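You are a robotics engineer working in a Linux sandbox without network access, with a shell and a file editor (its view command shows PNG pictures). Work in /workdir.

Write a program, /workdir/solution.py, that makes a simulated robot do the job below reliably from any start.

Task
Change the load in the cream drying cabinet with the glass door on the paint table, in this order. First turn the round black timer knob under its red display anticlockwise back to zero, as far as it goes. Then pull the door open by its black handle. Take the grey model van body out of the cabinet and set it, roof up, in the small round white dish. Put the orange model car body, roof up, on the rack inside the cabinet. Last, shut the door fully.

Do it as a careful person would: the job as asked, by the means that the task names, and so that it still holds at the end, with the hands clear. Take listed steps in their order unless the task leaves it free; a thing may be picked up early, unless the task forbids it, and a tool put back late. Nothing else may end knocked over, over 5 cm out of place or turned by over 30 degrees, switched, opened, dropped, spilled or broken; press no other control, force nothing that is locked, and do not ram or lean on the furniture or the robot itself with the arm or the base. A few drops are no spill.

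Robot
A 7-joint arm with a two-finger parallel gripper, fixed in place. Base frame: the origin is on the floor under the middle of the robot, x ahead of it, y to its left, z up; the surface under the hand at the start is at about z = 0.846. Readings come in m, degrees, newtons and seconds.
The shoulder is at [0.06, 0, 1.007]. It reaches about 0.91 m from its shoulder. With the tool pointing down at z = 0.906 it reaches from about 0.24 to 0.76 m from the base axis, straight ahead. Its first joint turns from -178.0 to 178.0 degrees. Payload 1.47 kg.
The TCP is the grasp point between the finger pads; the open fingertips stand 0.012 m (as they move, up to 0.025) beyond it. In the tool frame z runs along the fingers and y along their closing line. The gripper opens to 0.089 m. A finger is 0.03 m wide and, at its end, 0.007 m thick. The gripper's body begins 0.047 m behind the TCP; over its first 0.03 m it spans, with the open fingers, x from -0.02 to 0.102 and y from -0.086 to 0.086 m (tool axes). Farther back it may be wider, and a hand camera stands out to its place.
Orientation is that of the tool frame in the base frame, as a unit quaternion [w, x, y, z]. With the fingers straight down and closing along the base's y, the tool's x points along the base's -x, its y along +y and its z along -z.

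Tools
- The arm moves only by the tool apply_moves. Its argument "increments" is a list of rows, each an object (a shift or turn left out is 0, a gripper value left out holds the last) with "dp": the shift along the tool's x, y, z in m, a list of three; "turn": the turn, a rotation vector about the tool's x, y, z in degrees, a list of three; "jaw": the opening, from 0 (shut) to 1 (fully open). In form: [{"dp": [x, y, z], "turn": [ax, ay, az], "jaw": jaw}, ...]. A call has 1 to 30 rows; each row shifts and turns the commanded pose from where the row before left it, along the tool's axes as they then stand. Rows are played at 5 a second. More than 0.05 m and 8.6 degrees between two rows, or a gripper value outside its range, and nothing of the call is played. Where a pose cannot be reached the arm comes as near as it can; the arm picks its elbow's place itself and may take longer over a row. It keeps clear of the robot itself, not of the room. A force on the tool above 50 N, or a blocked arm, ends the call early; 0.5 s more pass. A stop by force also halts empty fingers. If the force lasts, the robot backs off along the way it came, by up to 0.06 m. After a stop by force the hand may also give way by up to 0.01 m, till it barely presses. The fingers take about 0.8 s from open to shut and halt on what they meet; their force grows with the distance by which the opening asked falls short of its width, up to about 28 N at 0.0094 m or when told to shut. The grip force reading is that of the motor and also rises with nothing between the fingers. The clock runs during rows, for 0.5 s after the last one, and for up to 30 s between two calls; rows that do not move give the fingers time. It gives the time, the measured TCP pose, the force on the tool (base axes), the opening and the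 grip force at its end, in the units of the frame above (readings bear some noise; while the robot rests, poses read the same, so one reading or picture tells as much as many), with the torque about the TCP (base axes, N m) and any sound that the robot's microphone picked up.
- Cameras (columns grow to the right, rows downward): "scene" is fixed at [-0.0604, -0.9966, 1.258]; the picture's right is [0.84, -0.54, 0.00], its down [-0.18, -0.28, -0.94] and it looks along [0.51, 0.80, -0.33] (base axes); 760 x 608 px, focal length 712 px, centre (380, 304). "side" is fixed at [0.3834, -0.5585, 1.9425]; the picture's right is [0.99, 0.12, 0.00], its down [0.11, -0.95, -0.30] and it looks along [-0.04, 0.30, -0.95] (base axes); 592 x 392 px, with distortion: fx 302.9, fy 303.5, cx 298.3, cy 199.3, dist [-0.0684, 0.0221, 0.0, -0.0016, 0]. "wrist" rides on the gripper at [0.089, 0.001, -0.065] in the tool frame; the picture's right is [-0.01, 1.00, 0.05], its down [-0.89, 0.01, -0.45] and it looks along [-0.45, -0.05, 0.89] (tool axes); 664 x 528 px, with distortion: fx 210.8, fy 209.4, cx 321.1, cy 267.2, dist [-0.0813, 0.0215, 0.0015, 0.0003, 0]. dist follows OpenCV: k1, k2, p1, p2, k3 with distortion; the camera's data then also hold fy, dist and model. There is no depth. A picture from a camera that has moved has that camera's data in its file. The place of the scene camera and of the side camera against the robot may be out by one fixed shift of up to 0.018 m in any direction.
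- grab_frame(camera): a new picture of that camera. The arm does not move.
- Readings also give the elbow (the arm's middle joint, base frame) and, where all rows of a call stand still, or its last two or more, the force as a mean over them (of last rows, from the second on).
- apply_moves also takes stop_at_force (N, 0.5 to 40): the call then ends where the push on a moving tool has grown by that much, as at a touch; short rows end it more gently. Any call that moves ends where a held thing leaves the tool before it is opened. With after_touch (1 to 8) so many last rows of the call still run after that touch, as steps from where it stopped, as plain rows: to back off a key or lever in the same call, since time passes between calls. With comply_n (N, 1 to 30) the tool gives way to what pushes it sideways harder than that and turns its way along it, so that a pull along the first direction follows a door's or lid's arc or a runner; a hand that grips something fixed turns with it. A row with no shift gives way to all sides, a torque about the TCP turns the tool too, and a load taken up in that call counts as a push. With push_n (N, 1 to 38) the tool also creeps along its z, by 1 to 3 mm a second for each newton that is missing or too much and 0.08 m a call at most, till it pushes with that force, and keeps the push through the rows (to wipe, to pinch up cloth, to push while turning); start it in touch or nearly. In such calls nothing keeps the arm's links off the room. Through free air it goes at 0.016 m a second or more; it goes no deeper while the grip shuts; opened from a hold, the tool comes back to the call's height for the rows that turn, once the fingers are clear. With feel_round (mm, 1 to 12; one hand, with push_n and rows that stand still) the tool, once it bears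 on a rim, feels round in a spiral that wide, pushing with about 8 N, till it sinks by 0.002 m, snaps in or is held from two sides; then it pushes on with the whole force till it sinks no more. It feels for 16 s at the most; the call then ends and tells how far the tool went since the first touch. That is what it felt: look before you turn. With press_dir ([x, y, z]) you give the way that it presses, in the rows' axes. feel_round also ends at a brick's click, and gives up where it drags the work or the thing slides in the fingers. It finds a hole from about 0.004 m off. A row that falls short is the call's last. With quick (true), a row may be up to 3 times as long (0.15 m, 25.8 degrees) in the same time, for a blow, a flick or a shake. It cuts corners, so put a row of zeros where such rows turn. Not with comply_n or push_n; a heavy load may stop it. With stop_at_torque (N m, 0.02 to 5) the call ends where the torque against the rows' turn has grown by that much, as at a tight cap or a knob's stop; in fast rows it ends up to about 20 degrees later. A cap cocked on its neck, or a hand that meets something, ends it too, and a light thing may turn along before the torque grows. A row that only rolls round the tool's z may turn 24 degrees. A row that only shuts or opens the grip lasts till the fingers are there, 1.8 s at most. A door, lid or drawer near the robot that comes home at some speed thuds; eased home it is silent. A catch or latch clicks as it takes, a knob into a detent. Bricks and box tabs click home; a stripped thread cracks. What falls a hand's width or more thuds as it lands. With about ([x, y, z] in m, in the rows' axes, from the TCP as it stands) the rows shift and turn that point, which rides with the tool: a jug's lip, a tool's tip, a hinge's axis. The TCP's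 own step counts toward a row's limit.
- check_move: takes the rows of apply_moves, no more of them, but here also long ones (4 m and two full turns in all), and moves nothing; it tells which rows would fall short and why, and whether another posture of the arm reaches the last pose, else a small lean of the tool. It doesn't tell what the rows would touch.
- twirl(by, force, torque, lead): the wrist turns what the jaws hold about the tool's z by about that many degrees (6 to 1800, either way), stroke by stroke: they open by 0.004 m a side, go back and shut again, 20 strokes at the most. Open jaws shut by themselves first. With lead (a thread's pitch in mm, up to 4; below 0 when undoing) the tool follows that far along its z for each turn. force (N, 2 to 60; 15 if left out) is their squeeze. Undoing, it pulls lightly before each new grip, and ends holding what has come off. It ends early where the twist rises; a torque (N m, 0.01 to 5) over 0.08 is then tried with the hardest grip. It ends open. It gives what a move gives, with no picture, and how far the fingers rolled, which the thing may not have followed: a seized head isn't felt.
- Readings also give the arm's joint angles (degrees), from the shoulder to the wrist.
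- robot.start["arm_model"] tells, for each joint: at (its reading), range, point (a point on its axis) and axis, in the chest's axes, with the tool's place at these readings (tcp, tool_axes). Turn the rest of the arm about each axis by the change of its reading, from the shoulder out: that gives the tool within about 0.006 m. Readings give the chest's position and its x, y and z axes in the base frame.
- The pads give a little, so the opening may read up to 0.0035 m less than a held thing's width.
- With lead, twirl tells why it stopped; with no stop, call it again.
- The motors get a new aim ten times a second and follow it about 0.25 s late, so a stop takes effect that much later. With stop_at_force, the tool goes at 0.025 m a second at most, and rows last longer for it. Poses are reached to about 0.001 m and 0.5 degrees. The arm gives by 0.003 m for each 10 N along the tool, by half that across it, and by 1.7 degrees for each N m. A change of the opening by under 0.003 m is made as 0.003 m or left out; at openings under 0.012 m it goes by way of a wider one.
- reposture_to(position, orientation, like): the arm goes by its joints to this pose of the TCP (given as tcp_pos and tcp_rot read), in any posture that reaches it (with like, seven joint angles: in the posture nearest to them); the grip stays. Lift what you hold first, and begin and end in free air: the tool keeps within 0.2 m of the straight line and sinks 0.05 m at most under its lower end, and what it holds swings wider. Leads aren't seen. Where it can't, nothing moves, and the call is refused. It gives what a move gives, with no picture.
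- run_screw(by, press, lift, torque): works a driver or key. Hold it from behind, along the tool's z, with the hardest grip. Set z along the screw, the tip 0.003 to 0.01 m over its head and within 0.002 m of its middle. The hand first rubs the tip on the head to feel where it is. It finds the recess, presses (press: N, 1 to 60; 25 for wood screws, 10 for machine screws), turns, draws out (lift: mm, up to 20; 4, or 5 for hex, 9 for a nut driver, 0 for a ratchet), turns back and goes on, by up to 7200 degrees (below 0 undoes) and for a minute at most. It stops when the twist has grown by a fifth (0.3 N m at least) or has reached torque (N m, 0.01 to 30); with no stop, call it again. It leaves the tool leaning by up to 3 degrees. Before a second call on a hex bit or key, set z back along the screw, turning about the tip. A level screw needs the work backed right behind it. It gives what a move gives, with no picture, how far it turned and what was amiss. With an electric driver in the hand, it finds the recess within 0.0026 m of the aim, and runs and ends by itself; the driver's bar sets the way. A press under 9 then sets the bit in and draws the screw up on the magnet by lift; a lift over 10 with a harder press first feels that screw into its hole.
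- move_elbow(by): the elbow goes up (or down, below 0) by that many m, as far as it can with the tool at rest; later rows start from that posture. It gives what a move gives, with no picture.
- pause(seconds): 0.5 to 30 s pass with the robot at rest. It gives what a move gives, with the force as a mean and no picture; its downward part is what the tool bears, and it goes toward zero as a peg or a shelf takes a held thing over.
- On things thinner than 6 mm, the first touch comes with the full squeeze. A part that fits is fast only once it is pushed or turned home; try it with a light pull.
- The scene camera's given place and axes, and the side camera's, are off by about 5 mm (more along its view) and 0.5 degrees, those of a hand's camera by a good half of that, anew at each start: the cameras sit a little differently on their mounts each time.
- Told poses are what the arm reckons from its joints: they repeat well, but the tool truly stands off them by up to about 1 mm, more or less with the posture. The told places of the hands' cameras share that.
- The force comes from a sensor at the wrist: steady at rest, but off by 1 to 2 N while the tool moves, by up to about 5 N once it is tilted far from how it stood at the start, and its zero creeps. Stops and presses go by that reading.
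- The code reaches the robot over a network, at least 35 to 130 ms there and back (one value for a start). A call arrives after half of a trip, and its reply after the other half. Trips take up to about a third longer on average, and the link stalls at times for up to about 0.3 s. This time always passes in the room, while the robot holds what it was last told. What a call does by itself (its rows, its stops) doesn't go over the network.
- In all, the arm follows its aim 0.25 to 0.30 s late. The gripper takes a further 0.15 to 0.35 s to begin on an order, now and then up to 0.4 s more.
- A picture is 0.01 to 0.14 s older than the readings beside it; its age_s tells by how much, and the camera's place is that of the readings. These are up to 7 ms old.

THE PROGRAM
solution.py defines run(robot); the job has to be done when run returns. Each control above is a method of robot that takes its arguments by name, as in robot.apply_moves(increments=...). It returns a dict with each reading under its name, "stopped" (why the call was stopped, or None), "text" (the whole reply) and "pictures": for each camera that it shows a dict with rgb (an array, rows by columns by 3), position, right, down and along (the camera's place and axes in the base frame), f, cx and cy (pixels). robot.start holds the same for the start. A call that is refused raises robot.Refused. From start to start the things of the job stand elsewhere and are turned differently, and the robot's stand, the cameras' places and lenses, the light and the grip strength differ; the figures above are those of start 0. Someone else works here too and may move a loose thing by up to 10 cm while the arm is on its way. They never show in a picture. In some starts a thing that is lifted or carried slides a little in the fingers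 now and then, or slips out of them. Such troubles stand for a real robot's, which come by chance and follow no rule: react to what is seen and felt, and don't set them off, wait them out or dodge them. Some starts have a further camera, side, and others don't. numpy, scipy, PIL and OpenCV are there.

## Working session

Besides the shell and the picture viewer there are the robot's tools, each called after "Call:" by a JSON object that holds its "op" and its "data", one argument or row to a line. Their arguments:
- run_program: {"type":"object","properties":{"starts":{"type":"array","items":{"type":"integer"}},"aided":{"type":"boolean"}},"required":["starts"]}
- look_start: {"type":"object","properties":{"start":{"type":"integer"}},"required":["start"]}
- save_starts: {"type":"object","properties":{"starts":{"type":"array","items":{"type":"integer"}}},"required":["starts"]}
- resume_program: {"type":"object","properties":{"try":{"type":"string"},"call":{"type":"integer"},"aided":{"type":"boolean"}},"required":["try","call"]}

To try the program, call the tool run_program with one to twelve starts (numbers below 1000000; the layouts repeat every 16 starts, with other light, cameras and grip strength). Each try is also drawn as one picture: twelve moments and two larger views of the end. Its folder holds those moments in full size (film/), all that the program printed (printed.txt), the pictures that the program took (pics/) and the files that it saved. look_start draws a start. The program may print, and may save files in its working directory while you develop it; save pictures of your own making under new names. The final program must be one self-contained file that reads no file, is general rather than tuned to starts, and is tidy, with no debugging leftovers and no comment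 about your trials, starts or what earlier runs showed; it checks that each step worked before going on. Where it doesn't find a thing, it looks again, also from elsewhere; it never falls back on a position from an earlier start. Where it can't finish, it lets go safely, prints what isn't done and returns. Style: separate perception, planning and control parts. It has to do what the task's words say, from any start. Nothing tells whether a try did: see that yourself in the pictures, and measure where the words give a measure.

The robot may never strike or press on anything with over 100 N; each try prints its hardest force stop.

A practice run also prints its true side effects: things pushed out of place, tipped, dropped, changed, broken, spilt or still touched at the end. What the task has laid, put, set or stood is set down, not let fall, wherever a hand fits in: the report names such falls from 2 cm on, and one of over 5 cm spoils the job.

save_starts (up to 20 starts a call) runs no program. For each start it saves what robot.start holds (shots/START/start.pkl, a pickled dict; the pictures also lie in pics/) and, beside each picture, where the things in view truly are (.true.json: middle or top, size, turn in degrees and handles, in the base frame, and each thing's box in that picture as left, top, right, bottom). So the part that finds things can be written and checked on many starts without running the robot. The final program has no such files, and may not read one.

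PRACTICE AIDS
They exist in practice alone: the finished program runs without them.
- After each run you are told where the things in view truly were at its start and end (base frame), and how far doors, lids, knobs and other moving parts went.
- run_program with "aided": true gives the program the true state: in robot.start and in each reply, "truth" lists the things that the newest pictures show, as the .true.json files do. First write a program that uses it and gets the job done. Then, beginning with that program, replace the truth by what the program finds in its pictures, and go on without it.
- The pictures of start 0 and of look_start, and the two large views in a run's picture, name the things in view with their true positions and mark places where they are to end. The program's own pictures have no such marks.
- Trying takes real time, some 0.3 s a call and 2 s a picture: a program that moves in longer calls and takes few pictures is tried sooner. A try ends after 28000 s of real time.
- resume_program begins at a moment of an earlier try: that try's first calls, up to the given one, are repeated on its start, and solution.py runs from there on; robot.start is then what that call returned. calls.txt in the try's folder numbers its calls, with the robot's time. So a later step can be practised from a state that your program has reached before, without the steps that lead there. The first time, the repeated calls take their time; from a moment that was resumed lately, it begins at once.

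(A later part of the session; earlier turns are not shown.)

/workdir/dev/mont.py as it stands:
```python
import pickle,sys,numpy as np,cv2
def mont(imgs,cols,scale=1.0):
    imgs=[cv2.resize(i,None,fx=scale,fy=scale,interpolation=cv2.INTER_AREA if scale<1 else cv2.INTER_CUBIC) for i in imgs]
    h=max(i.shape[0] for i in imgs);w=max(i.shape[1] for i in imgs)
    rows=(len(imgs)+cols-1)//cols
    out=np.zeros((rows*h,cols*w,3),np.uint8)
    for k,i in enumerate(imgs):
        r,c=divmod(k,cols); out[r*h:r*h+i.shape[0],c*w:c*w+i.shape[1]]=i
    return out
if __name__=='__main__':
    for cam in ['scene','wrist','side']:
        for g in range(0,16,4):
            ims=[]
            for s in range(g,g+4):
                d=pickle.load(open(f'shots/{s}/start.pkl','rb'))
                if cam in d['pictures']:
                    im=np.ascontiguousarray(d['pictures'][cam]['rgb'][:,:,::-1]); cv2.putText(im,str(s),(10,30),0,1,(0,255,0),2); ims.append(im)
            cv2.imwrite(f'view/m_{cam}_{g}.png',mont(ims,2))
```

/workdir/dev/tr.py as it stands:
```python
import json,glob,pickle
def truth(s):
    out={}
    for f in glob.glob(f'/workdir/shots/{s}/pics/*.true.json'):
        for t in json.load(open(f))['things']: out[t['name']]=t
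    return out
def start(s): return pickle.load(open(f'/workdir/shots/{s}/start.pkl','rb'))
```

```bash
cd /workdir/dev; python3 -c "
from tr import *; from mont import *
ims=[]
for s in range(8,20):
    im=np.ascontiguousarray(start(s)['pictures']['scene']['rgb'][:,:,::-1]); cv2.putText(im,str(s),(10,30),0,1,(0,255,0),2); ims.append(im)
cv2.imwrite('../view/a.png',mont(ims,4,0.55))
ims=[]
for s in [1,2,5,8,9,14]:
    im=np.ascontiguousarray(start(s)['pictures']['wrist']['rgb'][:,:,::-1]); cv2.putText(im,str(s),(10,30),0,1,(0,255,0),2); ims.append(im)
cv2.imwrite('../view/b.png',mont(ims,3,0.8))
import numpy as np
from scipy.spatial.transform import Rotation as R
seen=set()
for s in range(20):
    T=truth(s); d=start(s)
    for n,t in T.items():
        if n not in seen and s>0 and n not in truth(0): seen.add(n); print(s,t)
for s in range(20):
    d=start(s); q=d['tcp_rot']; M=R.from_quat(q[1:]+q[:1]).as_matrix(); w=d['pictures']['wrist']
    print(s,(M.T@(w['position']-d['tcp_pos'])).round(3),(M.T@w['along']).round(2),(M.T@w['right']).round(2),w['f'],w['cx'],w['cy'],w['dist'],w['model'],d['pictures']['side'].get('model'))
"
```

```text
1 {'name': 'drying cabinet start button', 'centre': [0.663, -0.05, 0.905], 'handles': [[0.66, -0.05, 0.905]], 'moves': 'slides', 'axis': [1.0, 0.07, 0.0], 'now': -0.0, 'shut_open': [0.0, 0.002], 'box': [492, 360, 505, 374]}
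2 {'name': 'ultrasonic start button', 'centre': [0.198, -0.724, 0.904], 'handles': [[0.197, -0.722, 0.904]], 'moves': 'slides', 'axis': [0.71, -0.7, 0.0], 'now': -0.0, 'shut_open': [0.0, 0.002]}
8 {'name': 'drying cabinet', 'centre': [0.459, 0.572, 0.962], 'size': [0.34, 0.22, 0.235], 'yaw': -43.0, 'tilt': 0, 'foot_top_z': [0.844, 1.079], 'box': [329, 177, 621, 409]}
8 {'name': 'paint jar', 'centre': [0.629, 0.601, 1.291], 'size': [0.035, 0.035, 0.034], 'yaw': -38.0, 'tilt': 0, 'foot_top_z': [1.274, 1.308], 'box': [590, 22, 619, 49]}
8 {'name': 'ultrasonic bath', 'centre': [0.708, 0.312, 0.917], 'size': [0.23, 0.17, 0.145], 'yaw': -43.0, 'tilt': 0, 'foot_top_z': [0.844, 0.989], 'box': [569, 294, 760, 493]}
8 {'name': 'paint jar cap', 'centre': [0.709, 0.536, 1.314], 'size': [0.033, 0.033, 0.012], 'yaw': -8.0, 'tilt': 0, 'foot_top_z': [1.308, 1.32], 'box': [668, 9, 697, 20]}
11 {'name': 'measuring jug', 'centre': [0.772, -0.082, 0.918], 'size': [0.173, 0.12, 0.145], 'yaw': -7.0, 'tilt': 0, 'foot_top_z': [0.846, 0.991], 'handles': [[0.851, -0.092, 0.925]], 'box': [540, 368, 658, 485]}
0 [ 0.087  0.001 -0.065] [-0.45 -0.05  0.89] [-0.01  1.    0.05] 210.8 321.1 267.2 [-0.0813  0.0215  0.0015  0.0003  0.    ] radial radial
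1 [ 0.084  0.002 -0.066] [-0.58  0.02  0.81] [ 0.03  1.   -0.01] 236.2 334.7 268.0 [-0.1172  0.0377  0.0012  0.0007  0.    ] radial radial
2 [ 0.091  0.002 -0.07 ] [-0.53  0.01  0.85] [0.03 1.   0.  ] 219.0 319.5 256.3 [-0.08    0.0207 -0.0003 -0.0001  0.    ] radial radial
3 [ 0.084  0.001 -0.066] [-0.56  0.06  0.83] [-0.02  1.   -0.08] 231.6 322.4 279.0 [-1.263e-01  1.840e-02  0.000e+00  1.000e-04  0.000e+00] radial radial
4 [ 0.086  0.001 -0.07 ] [-0.58 -0.06  0.81] [-0.    1.    0.08] 229.4 341.8 267.6 [-0.1192  0.0323 -0.0004  0.0008  0.    ] radial radial
5 [ 0.092 -0.    -0.07 ] [-0.46 -0.02  0.89] [0.05 1.   0.06] 293.5 330.5 267.6 [-0.0914  0.0046 -0.0016 -0.0002  0.    ] radial radial
6 [ 0.089  0.002 -0.069] [-0.46  0.02  0.89] [0.08 1.   0.02] 227.9 330.0 263.6 [-0.084   0.0312  0.0003  0.0006  0.    ] radial radial
7 [ 0.086  0.003 -0.068] [-0.59  0.03  0.81] [-0.01  1.   -0.04] 258.9 332.7 264.2 [-0.1035  0.0512 -0.0005  0.0002  0.    ] radial radial
8 [ 0.083 -0.002 -0.067] [-0.57 -0.01  0.82] [0.08 0.99 0.07] 208.5 326.9 264.7 [-0.0486  0.0194  0.0024 -0.0022  0.    ] radial radial
9 [ 0.087  0.002 -0.066] [-0.53  0.04  0.85] [ 0.07  1.   -0.  ] 223.4 329.2 248.8 [-0.0631  0.0088  0.0004 -0.0001  0.    ] radial radial
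10 [ 0.088 -0.003 -0.071] [-0.49  0.01  0.87] [0.08 1.   0.03] 241.8 331.8 260.6 [-0.1071  0.041   0.0009 -0.0021  0.    ] radial radial
11 [ 0.088 -0.002 -0.07 ] [-0.46 -0.06  0.89] [-0.03  1.    0.05] 217.8 332.5 266.9 [-0.0574  0.0239  0.0011  0.0012  0.    ] radial radial
12 [ 0.092 -0.001 -0.068] [-0.5   0.06  0.86] [ 0.11  0.99 -0.01] 218.9 320.3 269.4 [-0.0568  0.0225  0.0005  0.0012  0.    ] radial radial
13 [ 0.09  -0.001 -0.07 ] [-0.58  0.02  0.81] [-0.04  1.   -0.06] 217.9 331.9 253.5 [-0.1091  0.0277  0.0013  0.0009  0.    ] radial radial
14 [ 0.086  0.001 -0.064] [-0.46 -0.05  0.89] [0.04 1.   0.07] 192.4 332.9 256.7 [-0.0711  0.0117 -0.      0.0005  0.    ] radial radial
15 [ 0.091 -0.006 -0.065] [-0.58 -0.02  0.82] [-0.04  1.   -0.01] 213.8 338.2 272.4 [-0.0995  0.0242 -0.0022 -0.0014  0.    ] radial radial
16 [ 0.086  0.001 -0.066] [-0.56 -0.05  0.83] [0.02 1.   0.07] 237.1 340.7 277.2 [-0.1052  0.0162  0.0018  0.0002  0.    ] radial radial
17 [ 0.083 -0.004 -0.065] [-0.49  0.03  0.87] [ 0.03  1.   -0.02] 210.3 330.4 272.6 [-0.1129  0.0206  0.0006  0.0009  0.    ] radial radial
18 [ 0.087  0.003 -0.065] [-0.54 -0.01  0.84] [0.07 1.   0.06] 219.6 344.7 270.5 [-0.0866  0.0244 -0.0001 -0.0009  0.    ] radial radial
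19 [ 0.083 -0.001 -0.066] [-0.45  0.    0.89] [0.07 1.   0.04] 230.6 349.8 265.9 [-0.0816  0.007   0.0002  0.0023  0.    ] radial radial
```

View /workdir/view/a.png

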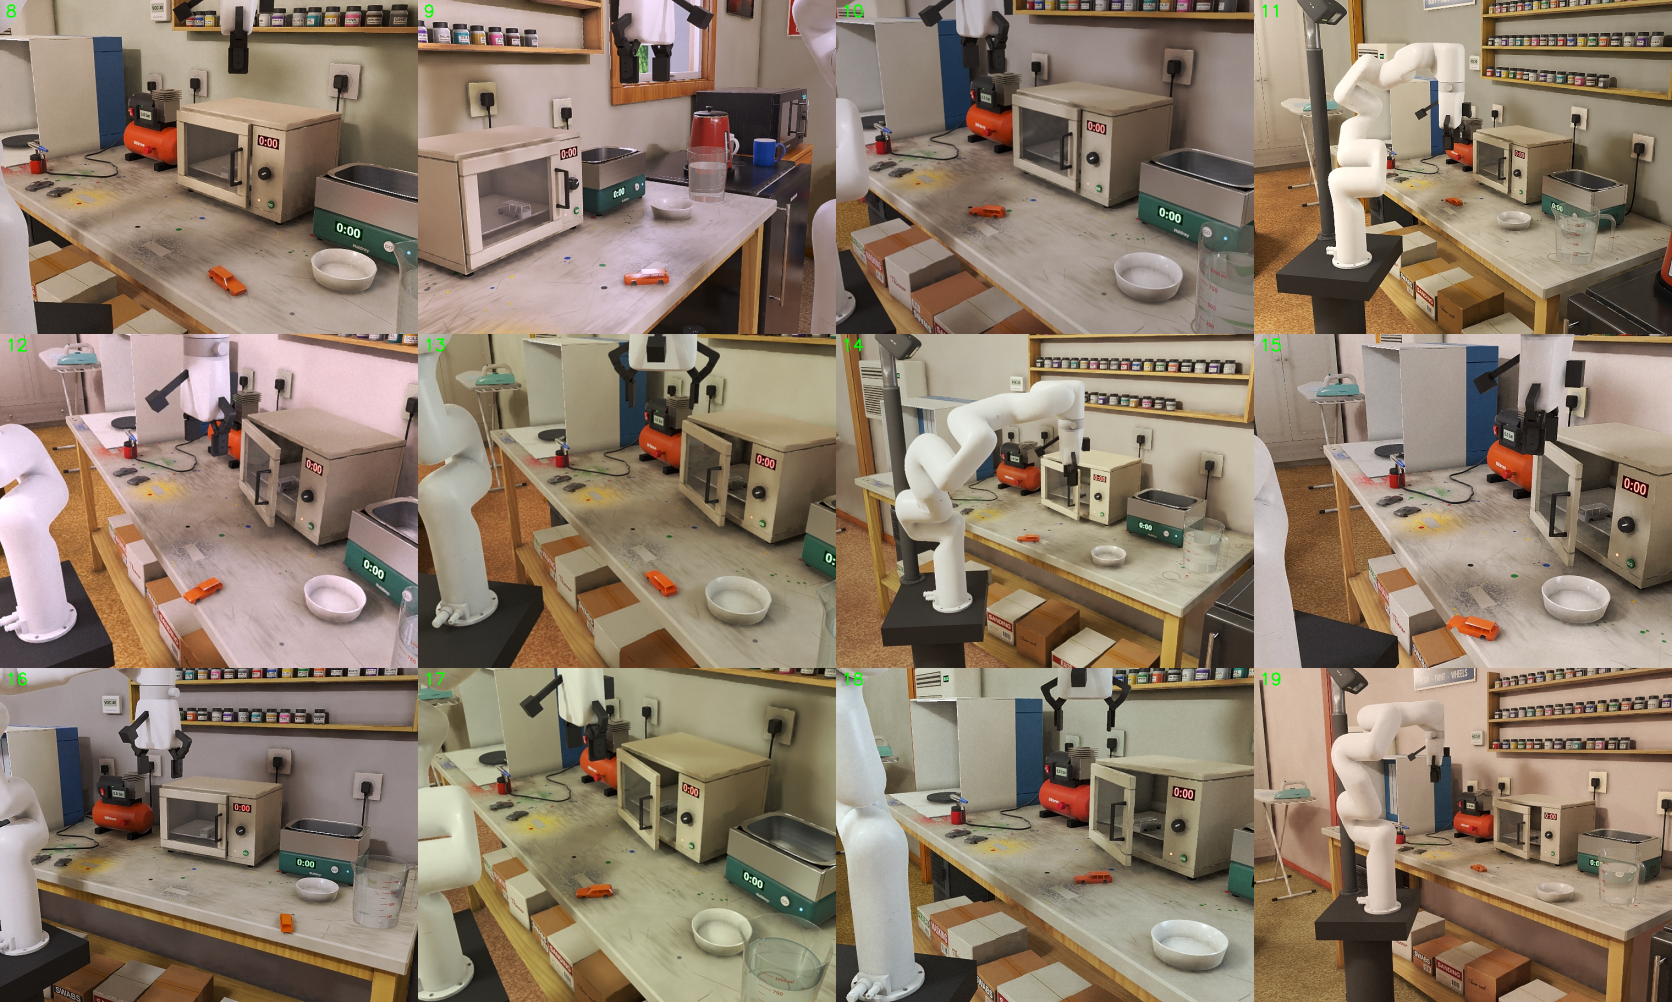

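View /workdir/view/b.png

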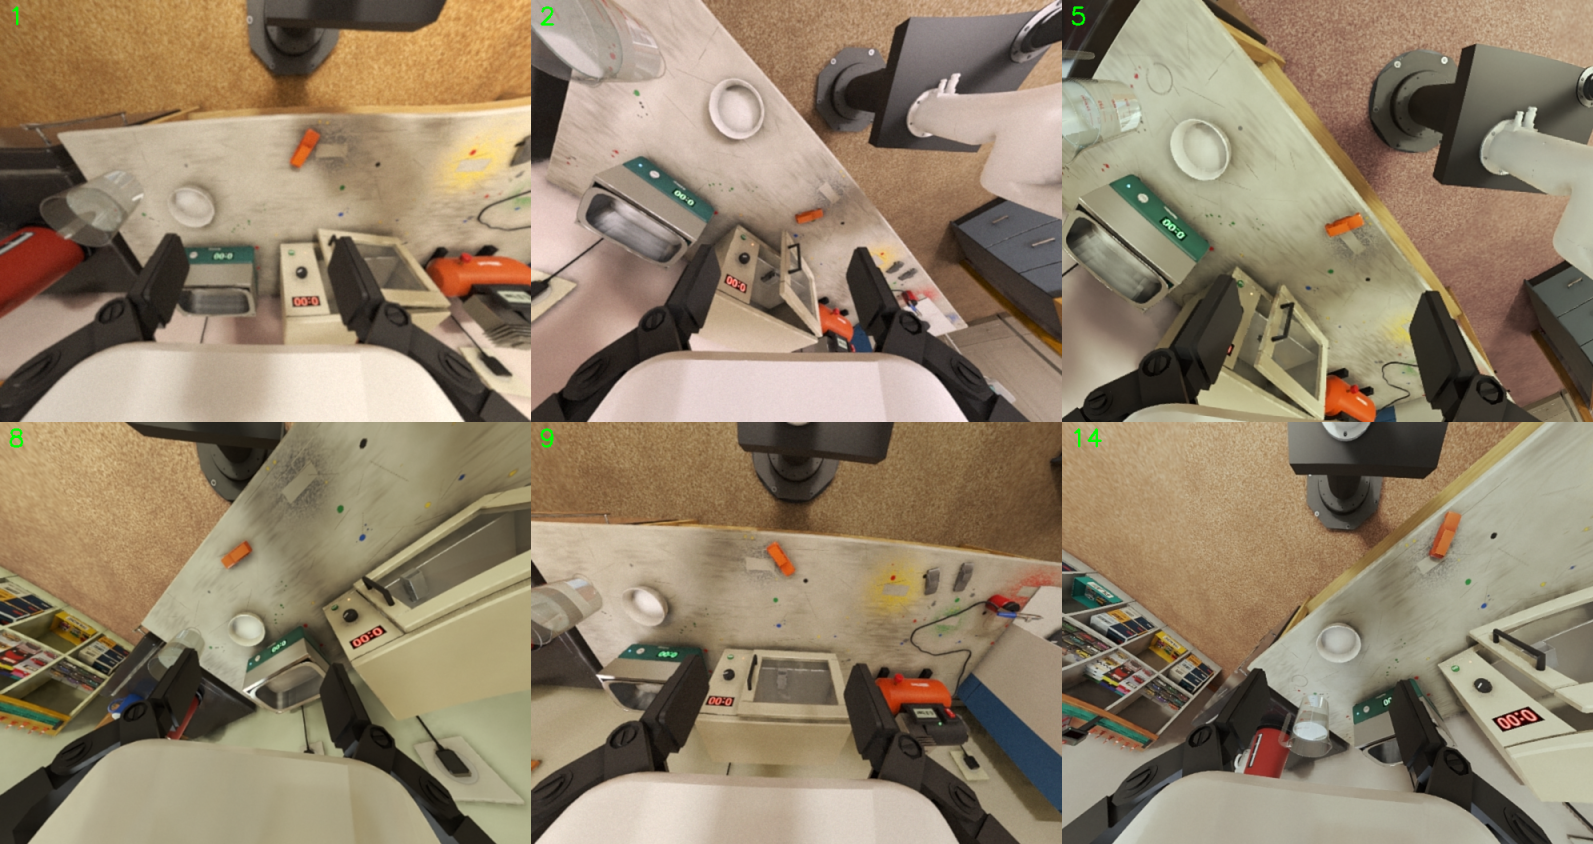

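```bash
cd /workdir; cat > dev/base.py <<'E'
import numpy as np, pickle, time, os
from scipy.spatial.transform import Rotation as Rot
def rot(axis,deg): return Rot.from_rotvec(np.asarray(axis,float)*np.radians(deg)).as_matrix()
def rz(d): return rot([0,0,1],d)
def tool(az,pitch,roll=0):
    """fingers point along azimuth az, pitch below level; camera underneath at roll 0"""
    a,p=np.radians(az),np.radians(pitch)
    z=np.array([np.cos(a)*np.cos(p),np.sin(a)*np.cos(p),-np.sin(p)]); y=np.array([-np.sin(a),np.cos(a),0])
    return np.c_[np.cross(y,z),y,z]@rz(roll)
def q2R(q): return Rot.from_quat([q[1],q[2],q[3],q[0]]).as_matrix()
def R2q(R): q=Rot.from_matrix(R).as_quat(); return [float(q[3]),float(q[0]),float(q[1]),float(q[2])]
class Kin:
    def __init__(s,st):
        m=st['arm_model']; C=np.array(st['chest axes']).T; o=np.array(st['chest position'])
        s.q0=np.radians(m['at']); s.lim=np.radians(m['range'])
        s.pt=np.array(m['point'])@C.T+o; ax=np.array(m['axis'])@C.T; s.ax=ax/np.linalg.norm(ax,axis=1)[:,None]
        s.tcp=C@m['tcp']+o; s.R=Rot.from_matrix(C@np.array(m['tool_axes']).T).as_matrix()
    def fk(s,q):
        Rs=Rot.from_rotvec(s.ax*(q-s.q0)[:,None]).as_matrix(); R=np.eye(3); t=np.zeros(3); P=[];A=[]
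        for i in range(7):
            P.append(R@s.pt[i]+t); A.append(R@s.ax[i]); t=t+R@(s.pt[i]-Rs[i]@s.pt[i]); R=R@Rs[i]
        return R@s.tcp+t,R@s.R,np.array(P),np.array(A)
    def jac(s,q):
        p,R,P,A=s.fk(q); return np.r_[np.cross(A,p-P).T,A.T]
    def ik(s,p,R,q,n=60):
        q=q.copy()
        for i in range(n):
            pp,RR,P,A=s.fk(q); e=np.r_[p-pp,Rot.from_matrix(R@RR.T).as_rotvec()*.3]
            if np.linalg.norm(e)<2e-5: return q,True
            J=np.r_[np.cross(A,pp-P).T,A.T*.3]; d=J.T@np.linalg.solve(J@J.T+1e-5*np.eye(6),e)
            d*=min(1,.3/np.abs(d).max()); q=np.clip(q+d,s.lim[:,0],s.lim[:,1])
        return q,False
class Arm:
    def __init__(s,robot):
        s.r=robot; s.last=robot.start; s.log=[]; s.pics=[]
    def pose(s): return np.array(s.last['tcp_pos']),q2R(s.last['tcp_rot'])
    def q(s): return np.radians(s.last['joint angles'])
    def call(s,name,**k):
        s.last=getattr(s.r,name)(**k); s.log.append((name,k,{a:b for a,b in s.last.items() if a!='pictures'})); return s.last
    def rows(s,way,step=.04,turn=8):
        p,R=s.pose(); out=[]
        for p1,R1 in way:
            rv=Rot.from_matrix(R.T@R1).as_rotvec(); n=int(max(np.linalg.norm(p1-p)/step,np.degrees(np.linalg.norm(rv))/turn))+1
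            d=(p1-p)/n
            for i in range(n):
                out.append({'dp':(R.T@d).tolist(),'turn':np.degrees(rv/n).tolist()}); R=R@Rot.from_rotvec(rv/n).as_matrix()
            p=p1
        return out
    def go(s,way,step=.04,turn=8,jaw=None,**k):
        rows=s.rows(way,step,turn)
        if jaw is not None: rows[0]['jaw']=jaw
        for i in range(0,len(rows),30):
            s.call('apply_moves',increments=rows[i:i+30],**k)
            if s.last['stopped']: break
        s.show('go',way[-1]); return s.last
    def show(s,tag,goal=None):
        L=s.last; p,R=s.pose()
        e='' if goal is None else f"err {np.round((p-goal[0])*1e3,1)} {np.degrees(Rot.from_matrix(R@goal[1].T).magnitude()):.2f}"
        print(tag,L['t'],L['tcp_pos'],e,'q',L['joint angles'],'F',L['contact_force'],'T',L['ft_torque'],'w',L['grip_width'],L['finger_force'],L['stopped'],L.get('sound',''))
    def jaw(s,j,**k):
        s.call('apply_moves',increments=[{'jaw':j},{},{}],**k); s.show('jaw')
    def snap(s,*cams,tag=''):
        for c in cams:
            r=s.r.grab_frame(camera=c); d=dict(r['pictures'][c]); d.update(cam=c,tag=tag,tcp=s.pose(),truth=r.get('truth'),q=s.q(),w=s.last['grip_width']); s.pics.append(d)
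        return r
    def save(s): pickle.dump((s.log,s.pics),open('data.pkl','wb'))
def cabframe(T):
    k=np.array(T['drying cabinet timer']['pivot']); h=np.array(T['drying cabinet door']['pivot'])
    yaw=np.degrees(np.arctan2(*(h-k)[1::-1])-np.arctan2(.295,-.015))
    return k-[0,0,.12],yaw
E
cat > dev/e1.py <<'E'
def run(robot):
    print(os.getcwd(),os.listdir('.'),os.path.exists('/workdir/dev/base.py'))
    A=Arm(robot); K=Kin(robot.start); T={t['name']:t for t in robot.start['truth']} if isinstance(robot.start['truth'],list) else {t['name']:t for t in robot.start['truth']['things']}
    o,yaw=cabframe(T); W=lambda u,v,z:o+rz(yaw)@[u,v,z]
    print(o,yaw)
    try:
        A.snap('scene')
        for u,v,z,az,pi in [(-.2,.13,.28,0,75),(-.17,.13,.25,0,60),(-.12,.13,.2,0,50),(-.08,0,.2,0,50),(-.08,-.02,.2,30,55),(-.08,.1,.2,0,55),(-.12,.25,.2,-30,55),(-.1,.3,.25,-60,60)]:
            way=[(W(u,v,z),tool(yaw+az,pi))]
            r=robot.check_move(increments=A.rows(way)); print('CHECK',{k:v for k,v in r.items() if k!='truth'})
            q,ok=K.ik(*way[0],A.q()); print('pred',np.degrees(q).round(1),ok)
            A.go(way); r=A.snap('wrist','scene')
            print('fk err',(K.fk(A.q())[0]-A.pose()[0]).round(4))
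        print(A.last['text'][:1500]); print(list(A.last), list(A.last['pictures'])); print(r['text'][:800],list(r))
    finally: A.save()
E
cat dev/base.py dev/e1.py > solution.py
```

```text
(no output)
```

Call:
{"op": "run_program", "data": {
  "starts": [1],
  "aided": true
}}

```text
start 1: the program ran to its end; ended at 14 s after 33 calls; force stops 0; side effects: none; picture: runs/002_start1/film.png
truly, at the start (base frame, m): drying cabinet timer middle [0.655, -0.033, 0.975], turned to 60.0 degrees (shut 0.0, open 100.0); drying cabinet door middle [0.618, 0.133, 0.98], turned to 11.3 degrees (shut 0.0, open 110.0); primed van body shell middle [0.695, 0.105, 0.943], turned 4.0 degrees; decal dish middle [0.54, -0.302, 0.871], turned 177.0 degrees; wagon body shell middle [0.398, -0.045, 0.865], turned 155.0 degrees; drying cabinet start button middle [0.663, -0.05, 0.905], slid to -0.0 (shut 0.0, open 0.002)
truly, at the end (base frame, m): drying cabinet timer middle [0.655, -0.033, 0.975], turned to 60.0 degrees (shut 0.0, open 100.0); drying cabinet door middle [0.62, 0.133, 0.98], turned to 10.1 degrees (shut 0.0, open 110.0); primed van body shell middle [0.695, 0.105, 0.943], turned 4.0 degrees; decal dish middle [0.54, -0.302, 0.871], turned 177.0 degrees; wagon body shell middle [0.398, -0.045, 0.865], turned 155.0 degrees; drying cabinet rack top [0.742, 0.138, 0.929], turned -86.0 degrees; drying cabinet middle [0.765, 0.1, 0.973], turned -86.0 degrees; drying cabinet start button middle [0.663, -0.05, 0.905], slid to -0.0 (shut 0.0, open 0.002); tank relief valve middle [0.663, 0.459, 0.927], slid to -0.0 (shut 0.0, open 0.008); bare race car body shell middle [0.379, 0.454, 0.863], turned 24.0 degrees; compressor switch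 middle [0.678, 0.57, 1.027], turned to -12.0 degrees (shut -12.0, open 12.0); compressor middle [0.742, 0.549, 0.979], turned -86.0 degrees; paint jar middle [0.898, 0.213, 1.302], turned -96.0 degrees; drying cabinet cord middle [0.921, -0.016, 0.975]; paint jar middle [0.906, 0.161, 1.302], turned -91.0 degrees
truly, parts that move: drying cabinet timer turns from 0 (shut) to 100 (open) degrees: 60 at the start, 60 to 60 on the way, 60 at the end; drying cabinet door turns from 0 (shut) to 110 (open) degrees: 11.3 at the start, 10.1 to 11.3 on the way, 10.1 at the end; drying cabinet start button slides from 0 (shut) to 2 (open) mm: -0 at the start, -0 to -0 on the way, -0 at the end; tank relief valve slides from 0 (shut) to 8 (open) mm: -0 at the start, -0 to -0 on the way, -0 at the end; ultrasonic start button slides from 0 (shut) to 2 (open) mm: -0 at the start, -0 to -0 on the way, -0 at the end; compressor switch turns from -12 (shut) to 12 (open) degrees: -12 at the start, -12 to -12 on the way, -12 at the end
ch': '', 'pictures': {}}
pred [-91.8 -77.5  59.7 125.1  87.1  82.2 133.3] True
go 10.3 [0.5771, 0.0613, 1.0558] err [ 0.  -0.7  0.8] 0.36 q [-92.1, -77.8, 59.5, 125.1, 87.3, 82.4, 133.7] F [-0.2, 0.6, -0.2] T [-0.06, -0.06, -0.07] w 0.0887 0.1 None 
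fk err [ 0.0002 -0.0003  0.0001]
CHECK {'stopped': None, 'text': 'would fall short: row 4 (row 4: joint 7 at its end (1 is at the shoulder); short by 0.029 m and 6.0 degrees; another posture of the arm reaches the last pose)', 'would fall short': 'row 4 (row 4: joint 7 at its end (1 is at the shoulder); short by 0.029 m and 6.0 degrees; another posture of the arm reaches the last pose)', 'pictures': {}}
pred [ -94.4 -110.1   40.4  114.3   87.3  107.6  175. ] False
go 12.5 [0.5354, 0.1822, 1.0533] err [  8.9 -26.6  -1.7] 5.81 q [-93.0, -107.8, 44.4, 118.6, 88.5, 103.3, 175.5] F [0.2, -0.4, 0.4] T [0.05, 0.05, 0.0] w 0.0887 0.1 None 
fk err [ 0.0003  0.0002 -0.0005]
CHECK {'stopped': None, 'text': 'would fall short: row 1, 2, 3, 4, 5 (row 1: joint 7 at its end (1 is at the shoulder); short by 0.019 m and 7.0 degrees; another posture of the arm reaches the last pose)', 'would fall short': 'row 1, 2, 3, 4, 5 (row 1: joint 7 at its end (1 is at the shoulder); short by 0.019 m and 7.0 degrees; another posture of the arm reaches the last pose)', 'pictures': {}}
pred [-115.1  -95.7   24.8   75.3   89.7  130.3  175. ] False
go 13.7 [0.5355, 0.1818, 1.0534] err [ -7.3 -78.3 -51.6] 36.26 q [-93.0, -107.7, 44.4, 118.7, 88.5, 103.3, 175.4] F [0.1, -0.4, 0.4] T [0.05, 0.03, 0.0] w 0.0887 0.1 None 
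fk err [ 0.     -0.0001 -0.0001]
t: 13.7
tcp_pos: [0.5355, 0.1818, 1.0534]
tcp_rot: [0.294, 0.165, 0.94, -0.053]
contact_force: [0.1, -0.4, 0.4]
ft_torque: [0.05, 0.03, 0.0]
grip_width: 0.0887
finger_force: 0.1
joint angles: [-93.0, -107.7, 44.4, 118.7, 88.5, 103.3, 175.4]
elbow: [0.1119, 0.2881, 0.954]
out of reach, approached as far as the arm can: row 1 (row 1: joint 7 at its end (1 is at the shoulder); short by 0.019 m and 7.0 degrees)
joints allow a turn about the tool's z of: [0.0, -350.0]
chest position: [0.0002, 0.0002, 1.0068]
chest axes: [[1.0, 0.0, 0.0], [0.0, 1.0, 0.0], [0.0, 0.0, 1.0]]
['stopped', 'text', 't', 'tcp_pos', 'tcp_rot', 'contact_force', 'ft_torque', 'grip_width', 'finger_force', 'joint angles', 'elbow', 'out of reach, approached as far as the arm can', "joints allow a turn about the tool's z of", 'chest position', 'chest axes', 'truth', 'pictures'] []
taken ['stopped', 'text', 'taken', 'truth', 'pictures']
```

```bash
cd /workdir; ls runs/002_start1 runs/002_start1/*/ | head -70 | tr '\n' ' '; grep -v CHECK runs/002_start1/printed.txt | cut -c1-200 | head -20
```

```text
runs/002_start1: calls.txt data.pkl film film.png pics printed.txt solution.py  runs/002_start1/film/: 00_0s.png 01_0s.png 02_2s.png 03_4s.png 04_5s.png 05_7s.png 06_7s.png 07_9s.png 08_11s.png 09_13s.png 10_14s.png 11_14s.png  runs/002_start1/pics/: 000_scene.json 000_scene.png 000_side.json 000_side.png 000_wrist.json 000_wrist.png 001_scene.json 001_scene.png 004_wrist.json 004_wrist.png 005_scene.json 005_scene.png 008_wrist.json 008_wrist.png 009_scene.json 009_scene.png 012_wrist.json 012_wrist.png 013_scene.json 013_scene.png 016_wrist.json 016_wrist.png 017_scene.json 017_scene.png 020_wrist.json 020_wrist.png 021_scene.json 021_scene.png 024_wrist.json 024_wrist.png 025_scene.json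 025_scene.png 028_wrist.json 028_wrist.png 029_scene.json 029_scene.png 032_wrist.json 032_wrist.png 033_scene.json 033_scene.png /workdir/runs/002_start1 ['.link', 'solution.py', 'printed.txt', 'pics'] True
[ 0.664 -0.032  0.855] 4.09380941512672
pred [-87.2 -68.3  44.2 112.7  58.2 107.  139.8] True
go 2.1 [0.4556, 0.084, 1.1348] err [ 0.4  0.6 -0.2] 0.20 q [-86.1, -67.2, 44.7, 112.6, 57.2, 105.9, 140.5] F [0.6, 0.2, 0.2] T [-0.03, 0.06, -0.02] w 0.0887 0.0 None 
fk err [ 0.0001 -0.0002 -0.0001]
pred [-81.1 -77.3  45.8 127.8  71.3  92.1 137.9] True
go 3.5 [0.4852, 0.0854, 1.1053] err [ 0.  -0.1  0.3] 0.28 q [-81.2, -77.6, 45.7, 128.0, 71.6, 92.2, 137.7] F [0.4, -0.4, 0.6] T [0.03, 0.06, 0.02] w 0.0887 0.0 None 
fk err [-0.0001  0.0004 -0.0003]
pred [-80.5 -84.   56.3 135.6  89.   79.7 135.2] True
go 4.9 [0.5349, 0.0894, 1.0555] err [-0.1  0.3  0.5] 0.35 q [-80.5, -84.0, 56.3, 135.4, 88.8, 79.7, 135.6] F [0.5, -0.3, 0.2] T [0.01, 0.07, 0.0] w 0.0887 0.1 None 
fk err [ 0.0003  0.001  -0.0004]
pred [-100.6  -70.9   61.4  128.2   91.8   78.7  118.8] True
go 6.7 [0.5844, -0.0378, 1.0543] err [ 0.2 -0.1 -0.7] 0.57 q [-101.1, -71.0, 61.4, 128.2, 92.3, 79.4, 118.5] F [0.2, 0.2, 0.4] T [-0.03, 0.04, -0.04] w 0.0887 0.1 None 
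fk err [-0.0002 -0.0006 -0.0002]
pred [-115.   -55.1   66.8  115.4   84.1   93.8   89.1] True
go 8.5 [0.5858, -0.0572, 1.0551] err [0.2 0.5 0.1] 0.40 q [-114.7, -55.1, 66.8, 115.5, 84.0, 93.4, 89.1] F [0.2, 0.3, 0.2] T [-0.04, 0.03, -0.03] w 0.0887 0.0 None 
fk err [0.0004 0.0003 0.0001]
pred [-91.8 -77.5  59.7 125.1  87.1  82.2 133.3] True
go 10.3 [0.5771, 0.0613, 1.0558] err [ 0.  -0.7  0.8] 0.36 q [-92.1, -77.8, 59.5, 125.1, 87.3, 82.4, 133.7] F [-0.2, 0.6, -0.2] T [-0.06, -0.06, -0.07] w 0.0887 0.1 None 
fk err [ 0.0002 -0.0003  0.0001]
```

View /workdir/runs/002_start1/film.png

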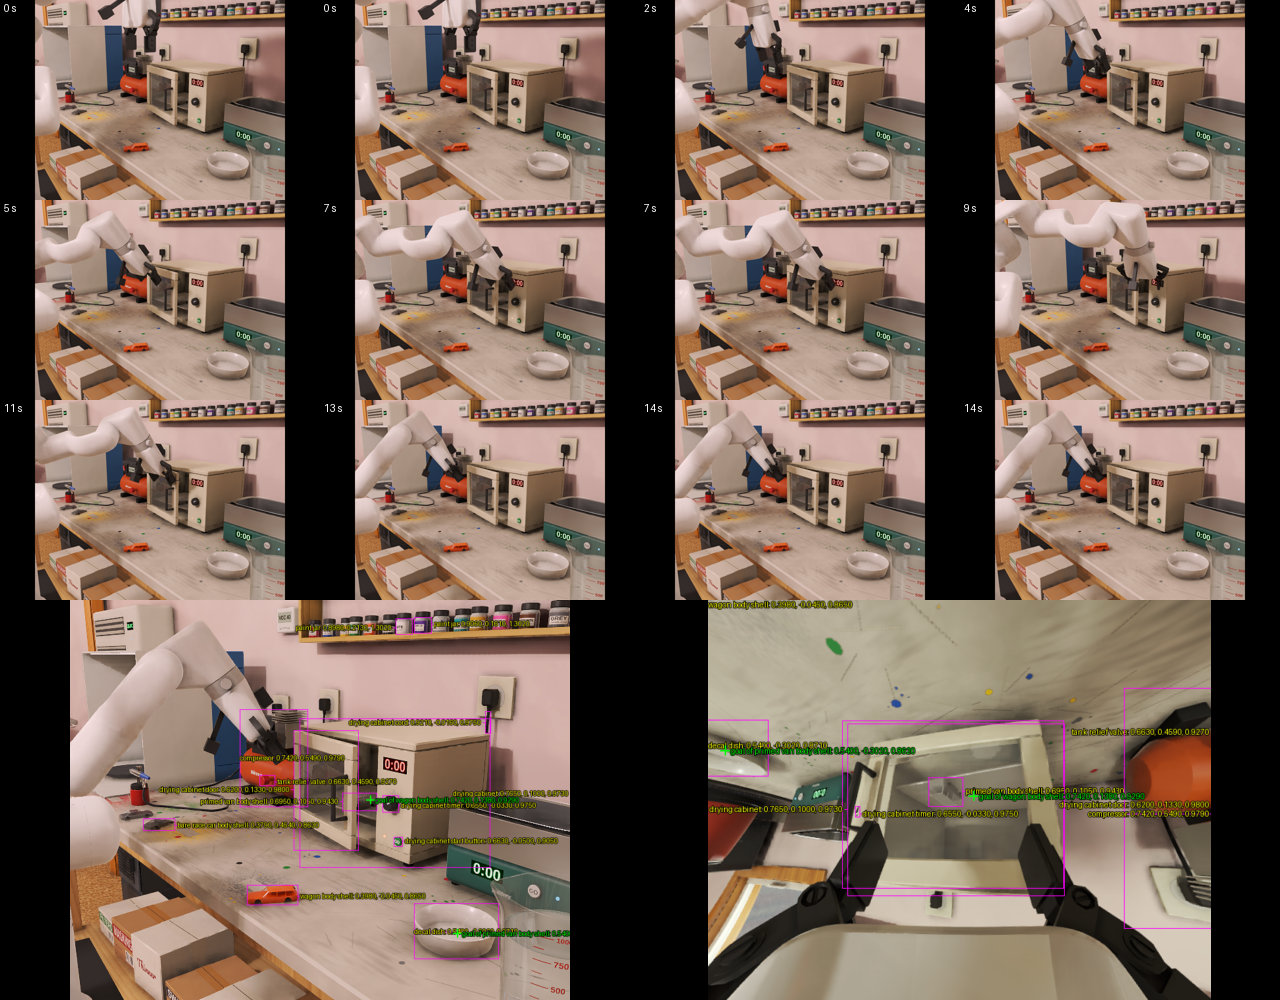

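```bash
cd /workdir/dev; cat > cam.py <<'E'
import numpy as np,cv2,pickle,json
from base import *
from mont import mont
class Cam:
    def __init__(s,d):
        s.d=d; s.p=np.array(d['position'],float); s.R=Rot.from_matrix(np.c_[d['right'],d['down'],d['along']]).as_matrix()
        s.K=np.array([[d['f'],0,d['cx']],[0,d.get('fy',d['f']),d['cy']],[0,0,1.]]); s.D=np.array(d.get('dist',np.zeros(5)),float); s.rgb=d.get('rgb')
    def proj(s,P):
        X=(np.asarray(P,float).reshape(-1,3)-s.p)@s.R; x=X[:,0]/X[:,2];y=X[:,1]/X[:,2]; r=x*x+y*y; k1,k2,p1,p2,k3=s.D; g=1+r*(k1+r*(k2+r*k3))
        return np.c_[(x*g+2*p1*x*y+p2*(r+2*x*x))*s.K[0,0]+s.K[0,2]-.5,(y*g+p1*(r+2*y*y)+2*p2*x*y)*s.K[1,1]+s.K[1,2]-.5]
    def ray(s,uv):
        x=cv2.undistortPointsIter(np.asarray(uv,float).reshape(-1,1,2)+.5,s.K,s.D,None,None,(3,50,1e-9)).reshape(-1,2); d=np.c_[x,np.ones(len(x))]@s.R.T
        return d/np.linalg.norm(d,axis=1)[:,None]
    def rect(s,o,a,b,ra,rb,res,grid=0):
        A=np.arange(ra[0],ra[1],res*np.sign(ra[1]-ra[0]));B=np.arange(rb[0],rb[1],res*np.sign(rb[1]-rb[0])); aa,bb=np.meshgrid(A,B)
        uv=s.proj(o+aa[...,None]*a+bb[...,None]*b).reshape(*aa.shape,2).astype(np.float32)
        im=cv2.remap(np.ascontiguousarray(s.rgb[:,:,::-1]),uv[...,0],uv[...,1],cv2.INTER_CUBIC)
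        if grid:
            ov=im.copy()
            for g in np.arange(-1,1,grid):
                i=np.argmin(abs(A-g)); j=np.argmin(abs(B-g))
                if abs(A[i]-g)<res: cv2.line(ov,(i,0),(i,len(B)),(0,255,0),1); cv2.putText(im,f'{g*1e3:.0f}',(i+1,10),0,.35,(0,255,255),1);cv2.putText(ov,f'{g*1e3:.0f}',(i+1,10),0,.35,(0,255,255),1)
                if abs(B[j]-g)<res: cv2.line(ov,(0,j),(len(A),j),(0,255,0),1); cv2.putText(im,f'{g*1e3:.0f}',(0,j-2),0,.35,(0,255,255),1);cv2.putText(ov,f'{g*1e3:.0f}',(0,j-2),0,.35,(0,255,255),1)
            im=cv2.addWeighted(im,.7,ov,.3,0)
        return im
def load(run): 
    import glob
    return pickle.load(open(glob.glob(f'/workdir/runs/{run:03d}_*/data.pkl')[0],'rb'))
def things(t): return {x['name']:x for x in (t if isinstance(t,list) else t['things'])}
E
python3 -c "
from cam import *; import tr
log,pics=load(2); o,yaw=cabframe(tr.truth(1)); M=rz(yaw)
w=[Cam(p) for p in pics if p['cam']=='wrist']
cv2.imwrite('../view/a.png',mont([np.ascontiguousarray(w[i].rgb[::-1,::-1,::-1]) for i in (1,3,4,5)],2))
ims=[]
for s in [0,3,8,11,2,13]:
    d=tr.start(s); c=Cam(d['pictures']['scene']); R=q2R(d['tcp_rot']); p=np.array(d['tcp_pos']); v=R.T@(p-c.p); print(s,v/np.linalg.norm(v))
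    ims.append(c.rect(p,R[:,0 if s not in (2,13) else 1],R[:,2],(-.1,.13),(-.2,.04),.0005,.02))
cv2.imwrite('../view/b.png',mont(ims,3))
"
```

```text
0 [-0.40621039  0.91073101  0.07457976]
3 [0.18428427 0.98231697 0.03305577]
8 [0.01669712 0.99746612 0.06915599]
11 [0.20063595 0.95796079 0.20507643]
2 [-0.94397693  0.31246471  0.10617607]
13 [-0.98187078  0.08239584  0.17070646]
```

View /workdir/view/a.png

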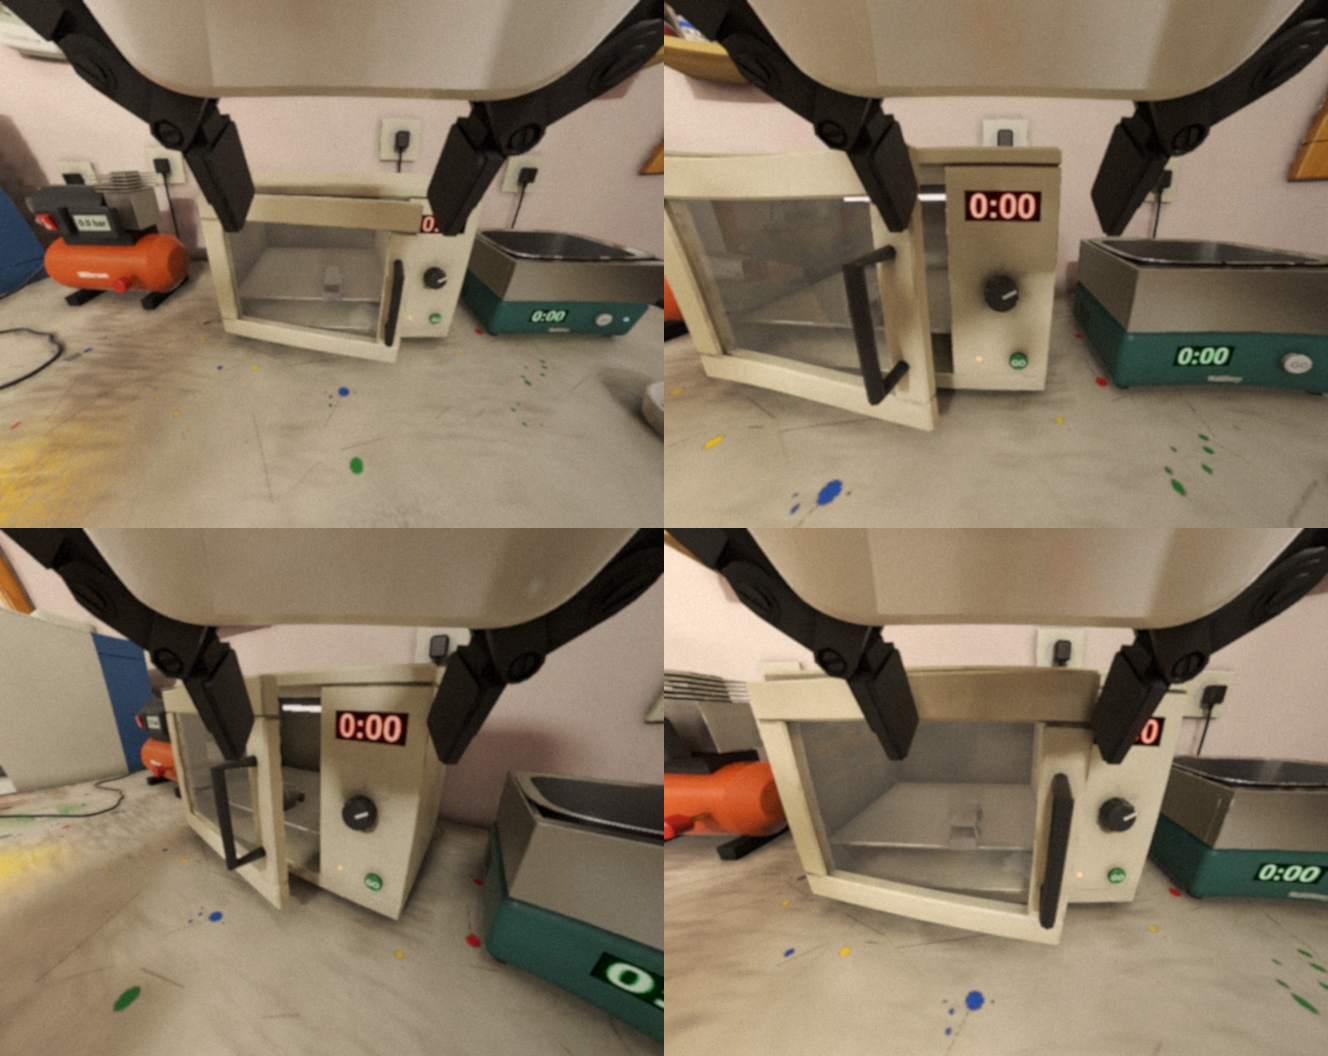

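View /workdir/view/b.png

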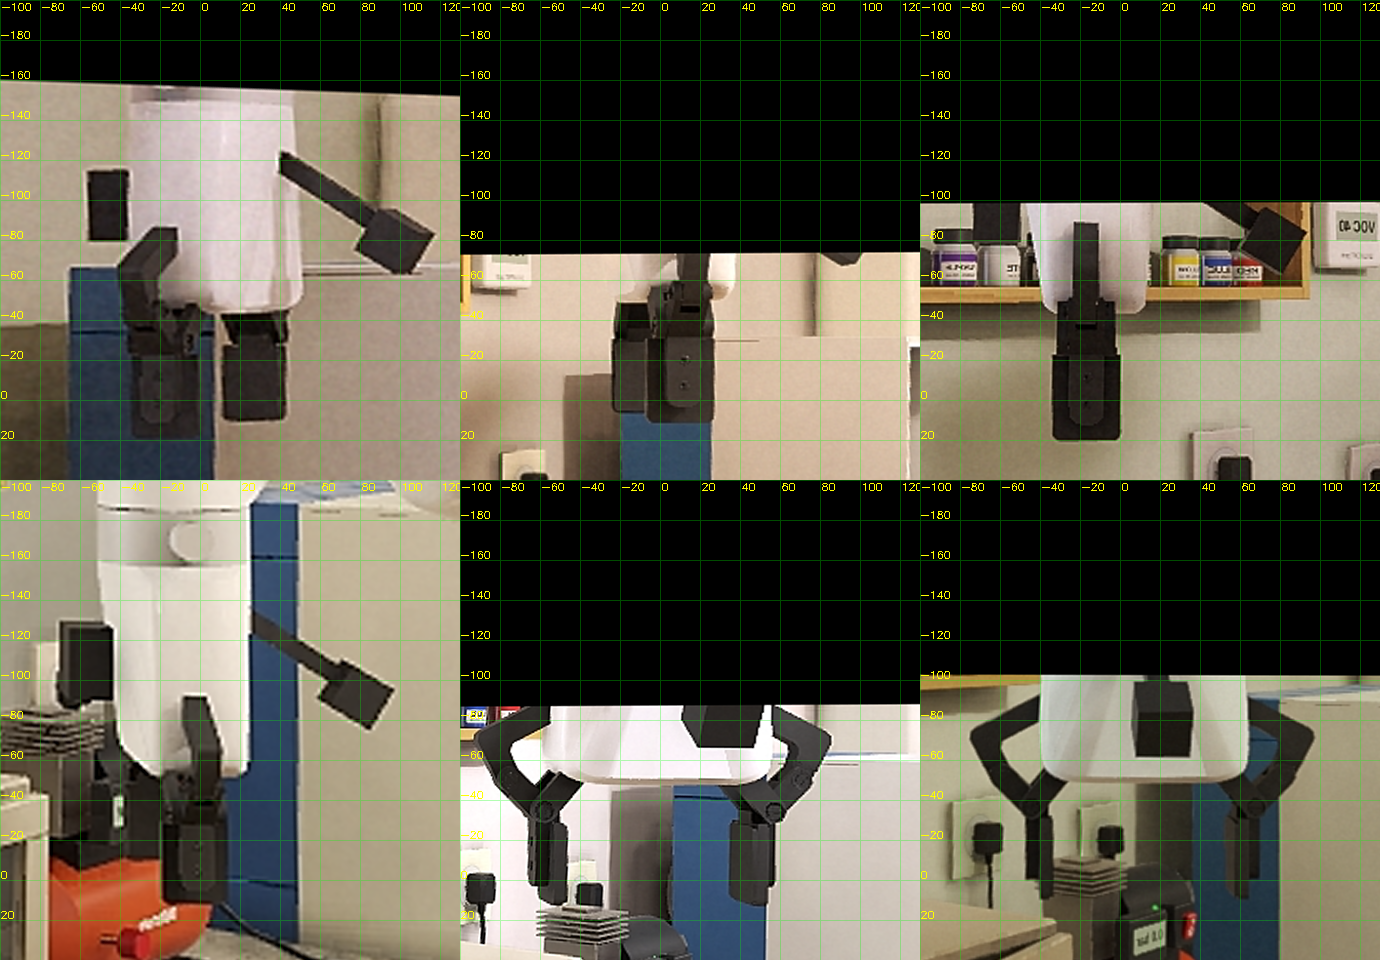

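```bash
cd /workdir/dev; python3 -c "
from cam import *; import tr
log,pics=load(2); o,yaw=cabframe(tr.truth(1)); M=rz(yaw)
w=[Cam(p) for p in pics if p['cam']=='wrist']
a=w[3].rect(o,M[:,1],M[:,2],(.11,-.07),(.25,-.01),.0003,.02)
ang=things(w[5].d['truth'])['drying cabinet door']['now']; print(ang,[things(x.d['truth'])['drying cabinet door']['now'] for x in w])
h=o+M@[-.015,.295,0]; D=rz(yaw-ang)
b=w[5].rect(h-D[:,0]*.007,D[:,1],D[:,2],(.03,-.28),(.25,-.01),.0003,.02)
cv2.imwrite('../view/a.png',np.hstack([a,b]))
import collections
acc=collections.defaultdict(list)
for s in range(16):
    T=tr.truth(s); o,yaw=cabframe(T); M=rz(yaw)
    for n,t in T.items():
        if 'paint' in n: continue
        c=M.T@(np.array(t.get('centre',t.get('top')))-o)
        if n.endswith('door'):
            D=rz(yaw-t['now']); h=np.array(t['pivot']);h[2]=o[2]; c=D.T@(np.array(t['centre'])-h); acc['handle'].append(D.T@(np.array(t['handles'][0])-h))
            acc['hinge'].append(M.T@(h-o))
        if n.endswith('timer'): acc['knobh'].append(M.T@(np.array(t['handles'][0])-o))
        acc[n].append(c)
        if 'van' in n: acc['dyaw'].append([t['yaw']-yaw,0,0])
    acc['robot'].append(M.T@-o)
for n,v in acc.items(): v=np.array(v); print(n,len(v),v.mean(0).round(4),v.min(0).round(3),v.max(0).round(3))
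"
```

```text
10.1 [11.3, 11.3, 11.3, 10.2, 10.2, 10.1, 10.1, 10.1]
knobh 16 [-0.0121 -0.      0.12  ] [-0.013 -0.001  0.12 ] [-0.011  0.     0.12 ]
drying cabinet timer 16 [-9.2e-03 -1.0e-04  1.2e-01] [-0.01  -0.001  0.12 ] [-0.008  0.     0.12 ]
handle 16 [-0.0298 -0.2319  0.125 ] [-0.03  -0.233  0.125] [-0.029 -0.231  0.125]
hinge 16 [-0.015   0.2951  0.    ] [-0.015  0.294  0.   ] [-0.015  0.296  0.   ]
drying cabinet door 16 [ 0.0057 -0.1281  0.125 ] [ 0.005 -0.129  0.125] [ 0.006 -0.127  0.125]
primed van body shell 16 [0.0404 0.1349 0.0878] [0.04  0.134 0.087] [0.041 0.136 0.088]
dyaw 16 [-0.2175  0.      0.    ] [-0.614  0.     0.   ] [0.323 0.    0.   ]
decal dish 16 [-0.1627 -0.214   0.0153] [-0.276 -0.284  0.015] [-0.09  -0.027  0.016]
wagon body shell 16 [-0.2599  0.0115  0.0094] [-0.315 -0.258  0.009] [-0.171  0.134  0.01 ]
drying cabinet rack 14 [0.0905 0.1647 0.074 ] [0.09  0.164 0.074] [0.091 0.166 0.074]
bare race car body shell 1 [-0.2487  0.506   0.008 ] [-0.249  0.506  0.008] [-0.249  0.506  0.008]
tank relief valve 1 [0.0341 0.4901 0.072 ] [0.034 0.49  0.072] [0.034 0.49  0.072]
compressor switch 1 [0.0575 0.6003 0.172 ] [0.057 0.6   0.172] [0.057 0.6   0.172]
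bare coupe body shell 1 [-0.2686  0.5864  0.009 ] [-0.269  0.586  0.009] [-0.269  0.586  0.009]
airbrush trigger 1 [-0.2079  0.7179  0.101 ] [-0.208  0.718  0.101] [-0.208  0.718  0.101]
compressor 1 [0.1202 0.5747 0.124 ] [0.12  0.575 0.124] [0.12  0.575 0.124]
robot 16 [-0.6522  0.1482 -0.8494] [-0.696  0.072 -0.86 ] [-0.594  0.368 -0.841]
drying cabinet start button 9 [-0.0027 -0.0171  0.05  ] [-0.004 -0.018  0.05 ] [-0.002 -0.016  0.05 ]
ultrasonic start button 4 [ 0.0007 -0.2902  0.045 ] [-0.    -0.291  0.045] [ 0.002 -0.29   0.045]
drying cabinet 3 [0.1105 0.1246 0.1177] [0.11  0.124 0.117] [0.111 0.125 0.118]
ultrasonic bath 2 [ 0.0888 -0.2353  0.0725] [ 0.088 -0.236  0.072] [ 0.09  -0.235  0.073]
measuring jug 1 [-0.1418 -0.4556  0.072 ] [-0.142 -0.456  0.072] [-0.142 -0.456  0.072]
```

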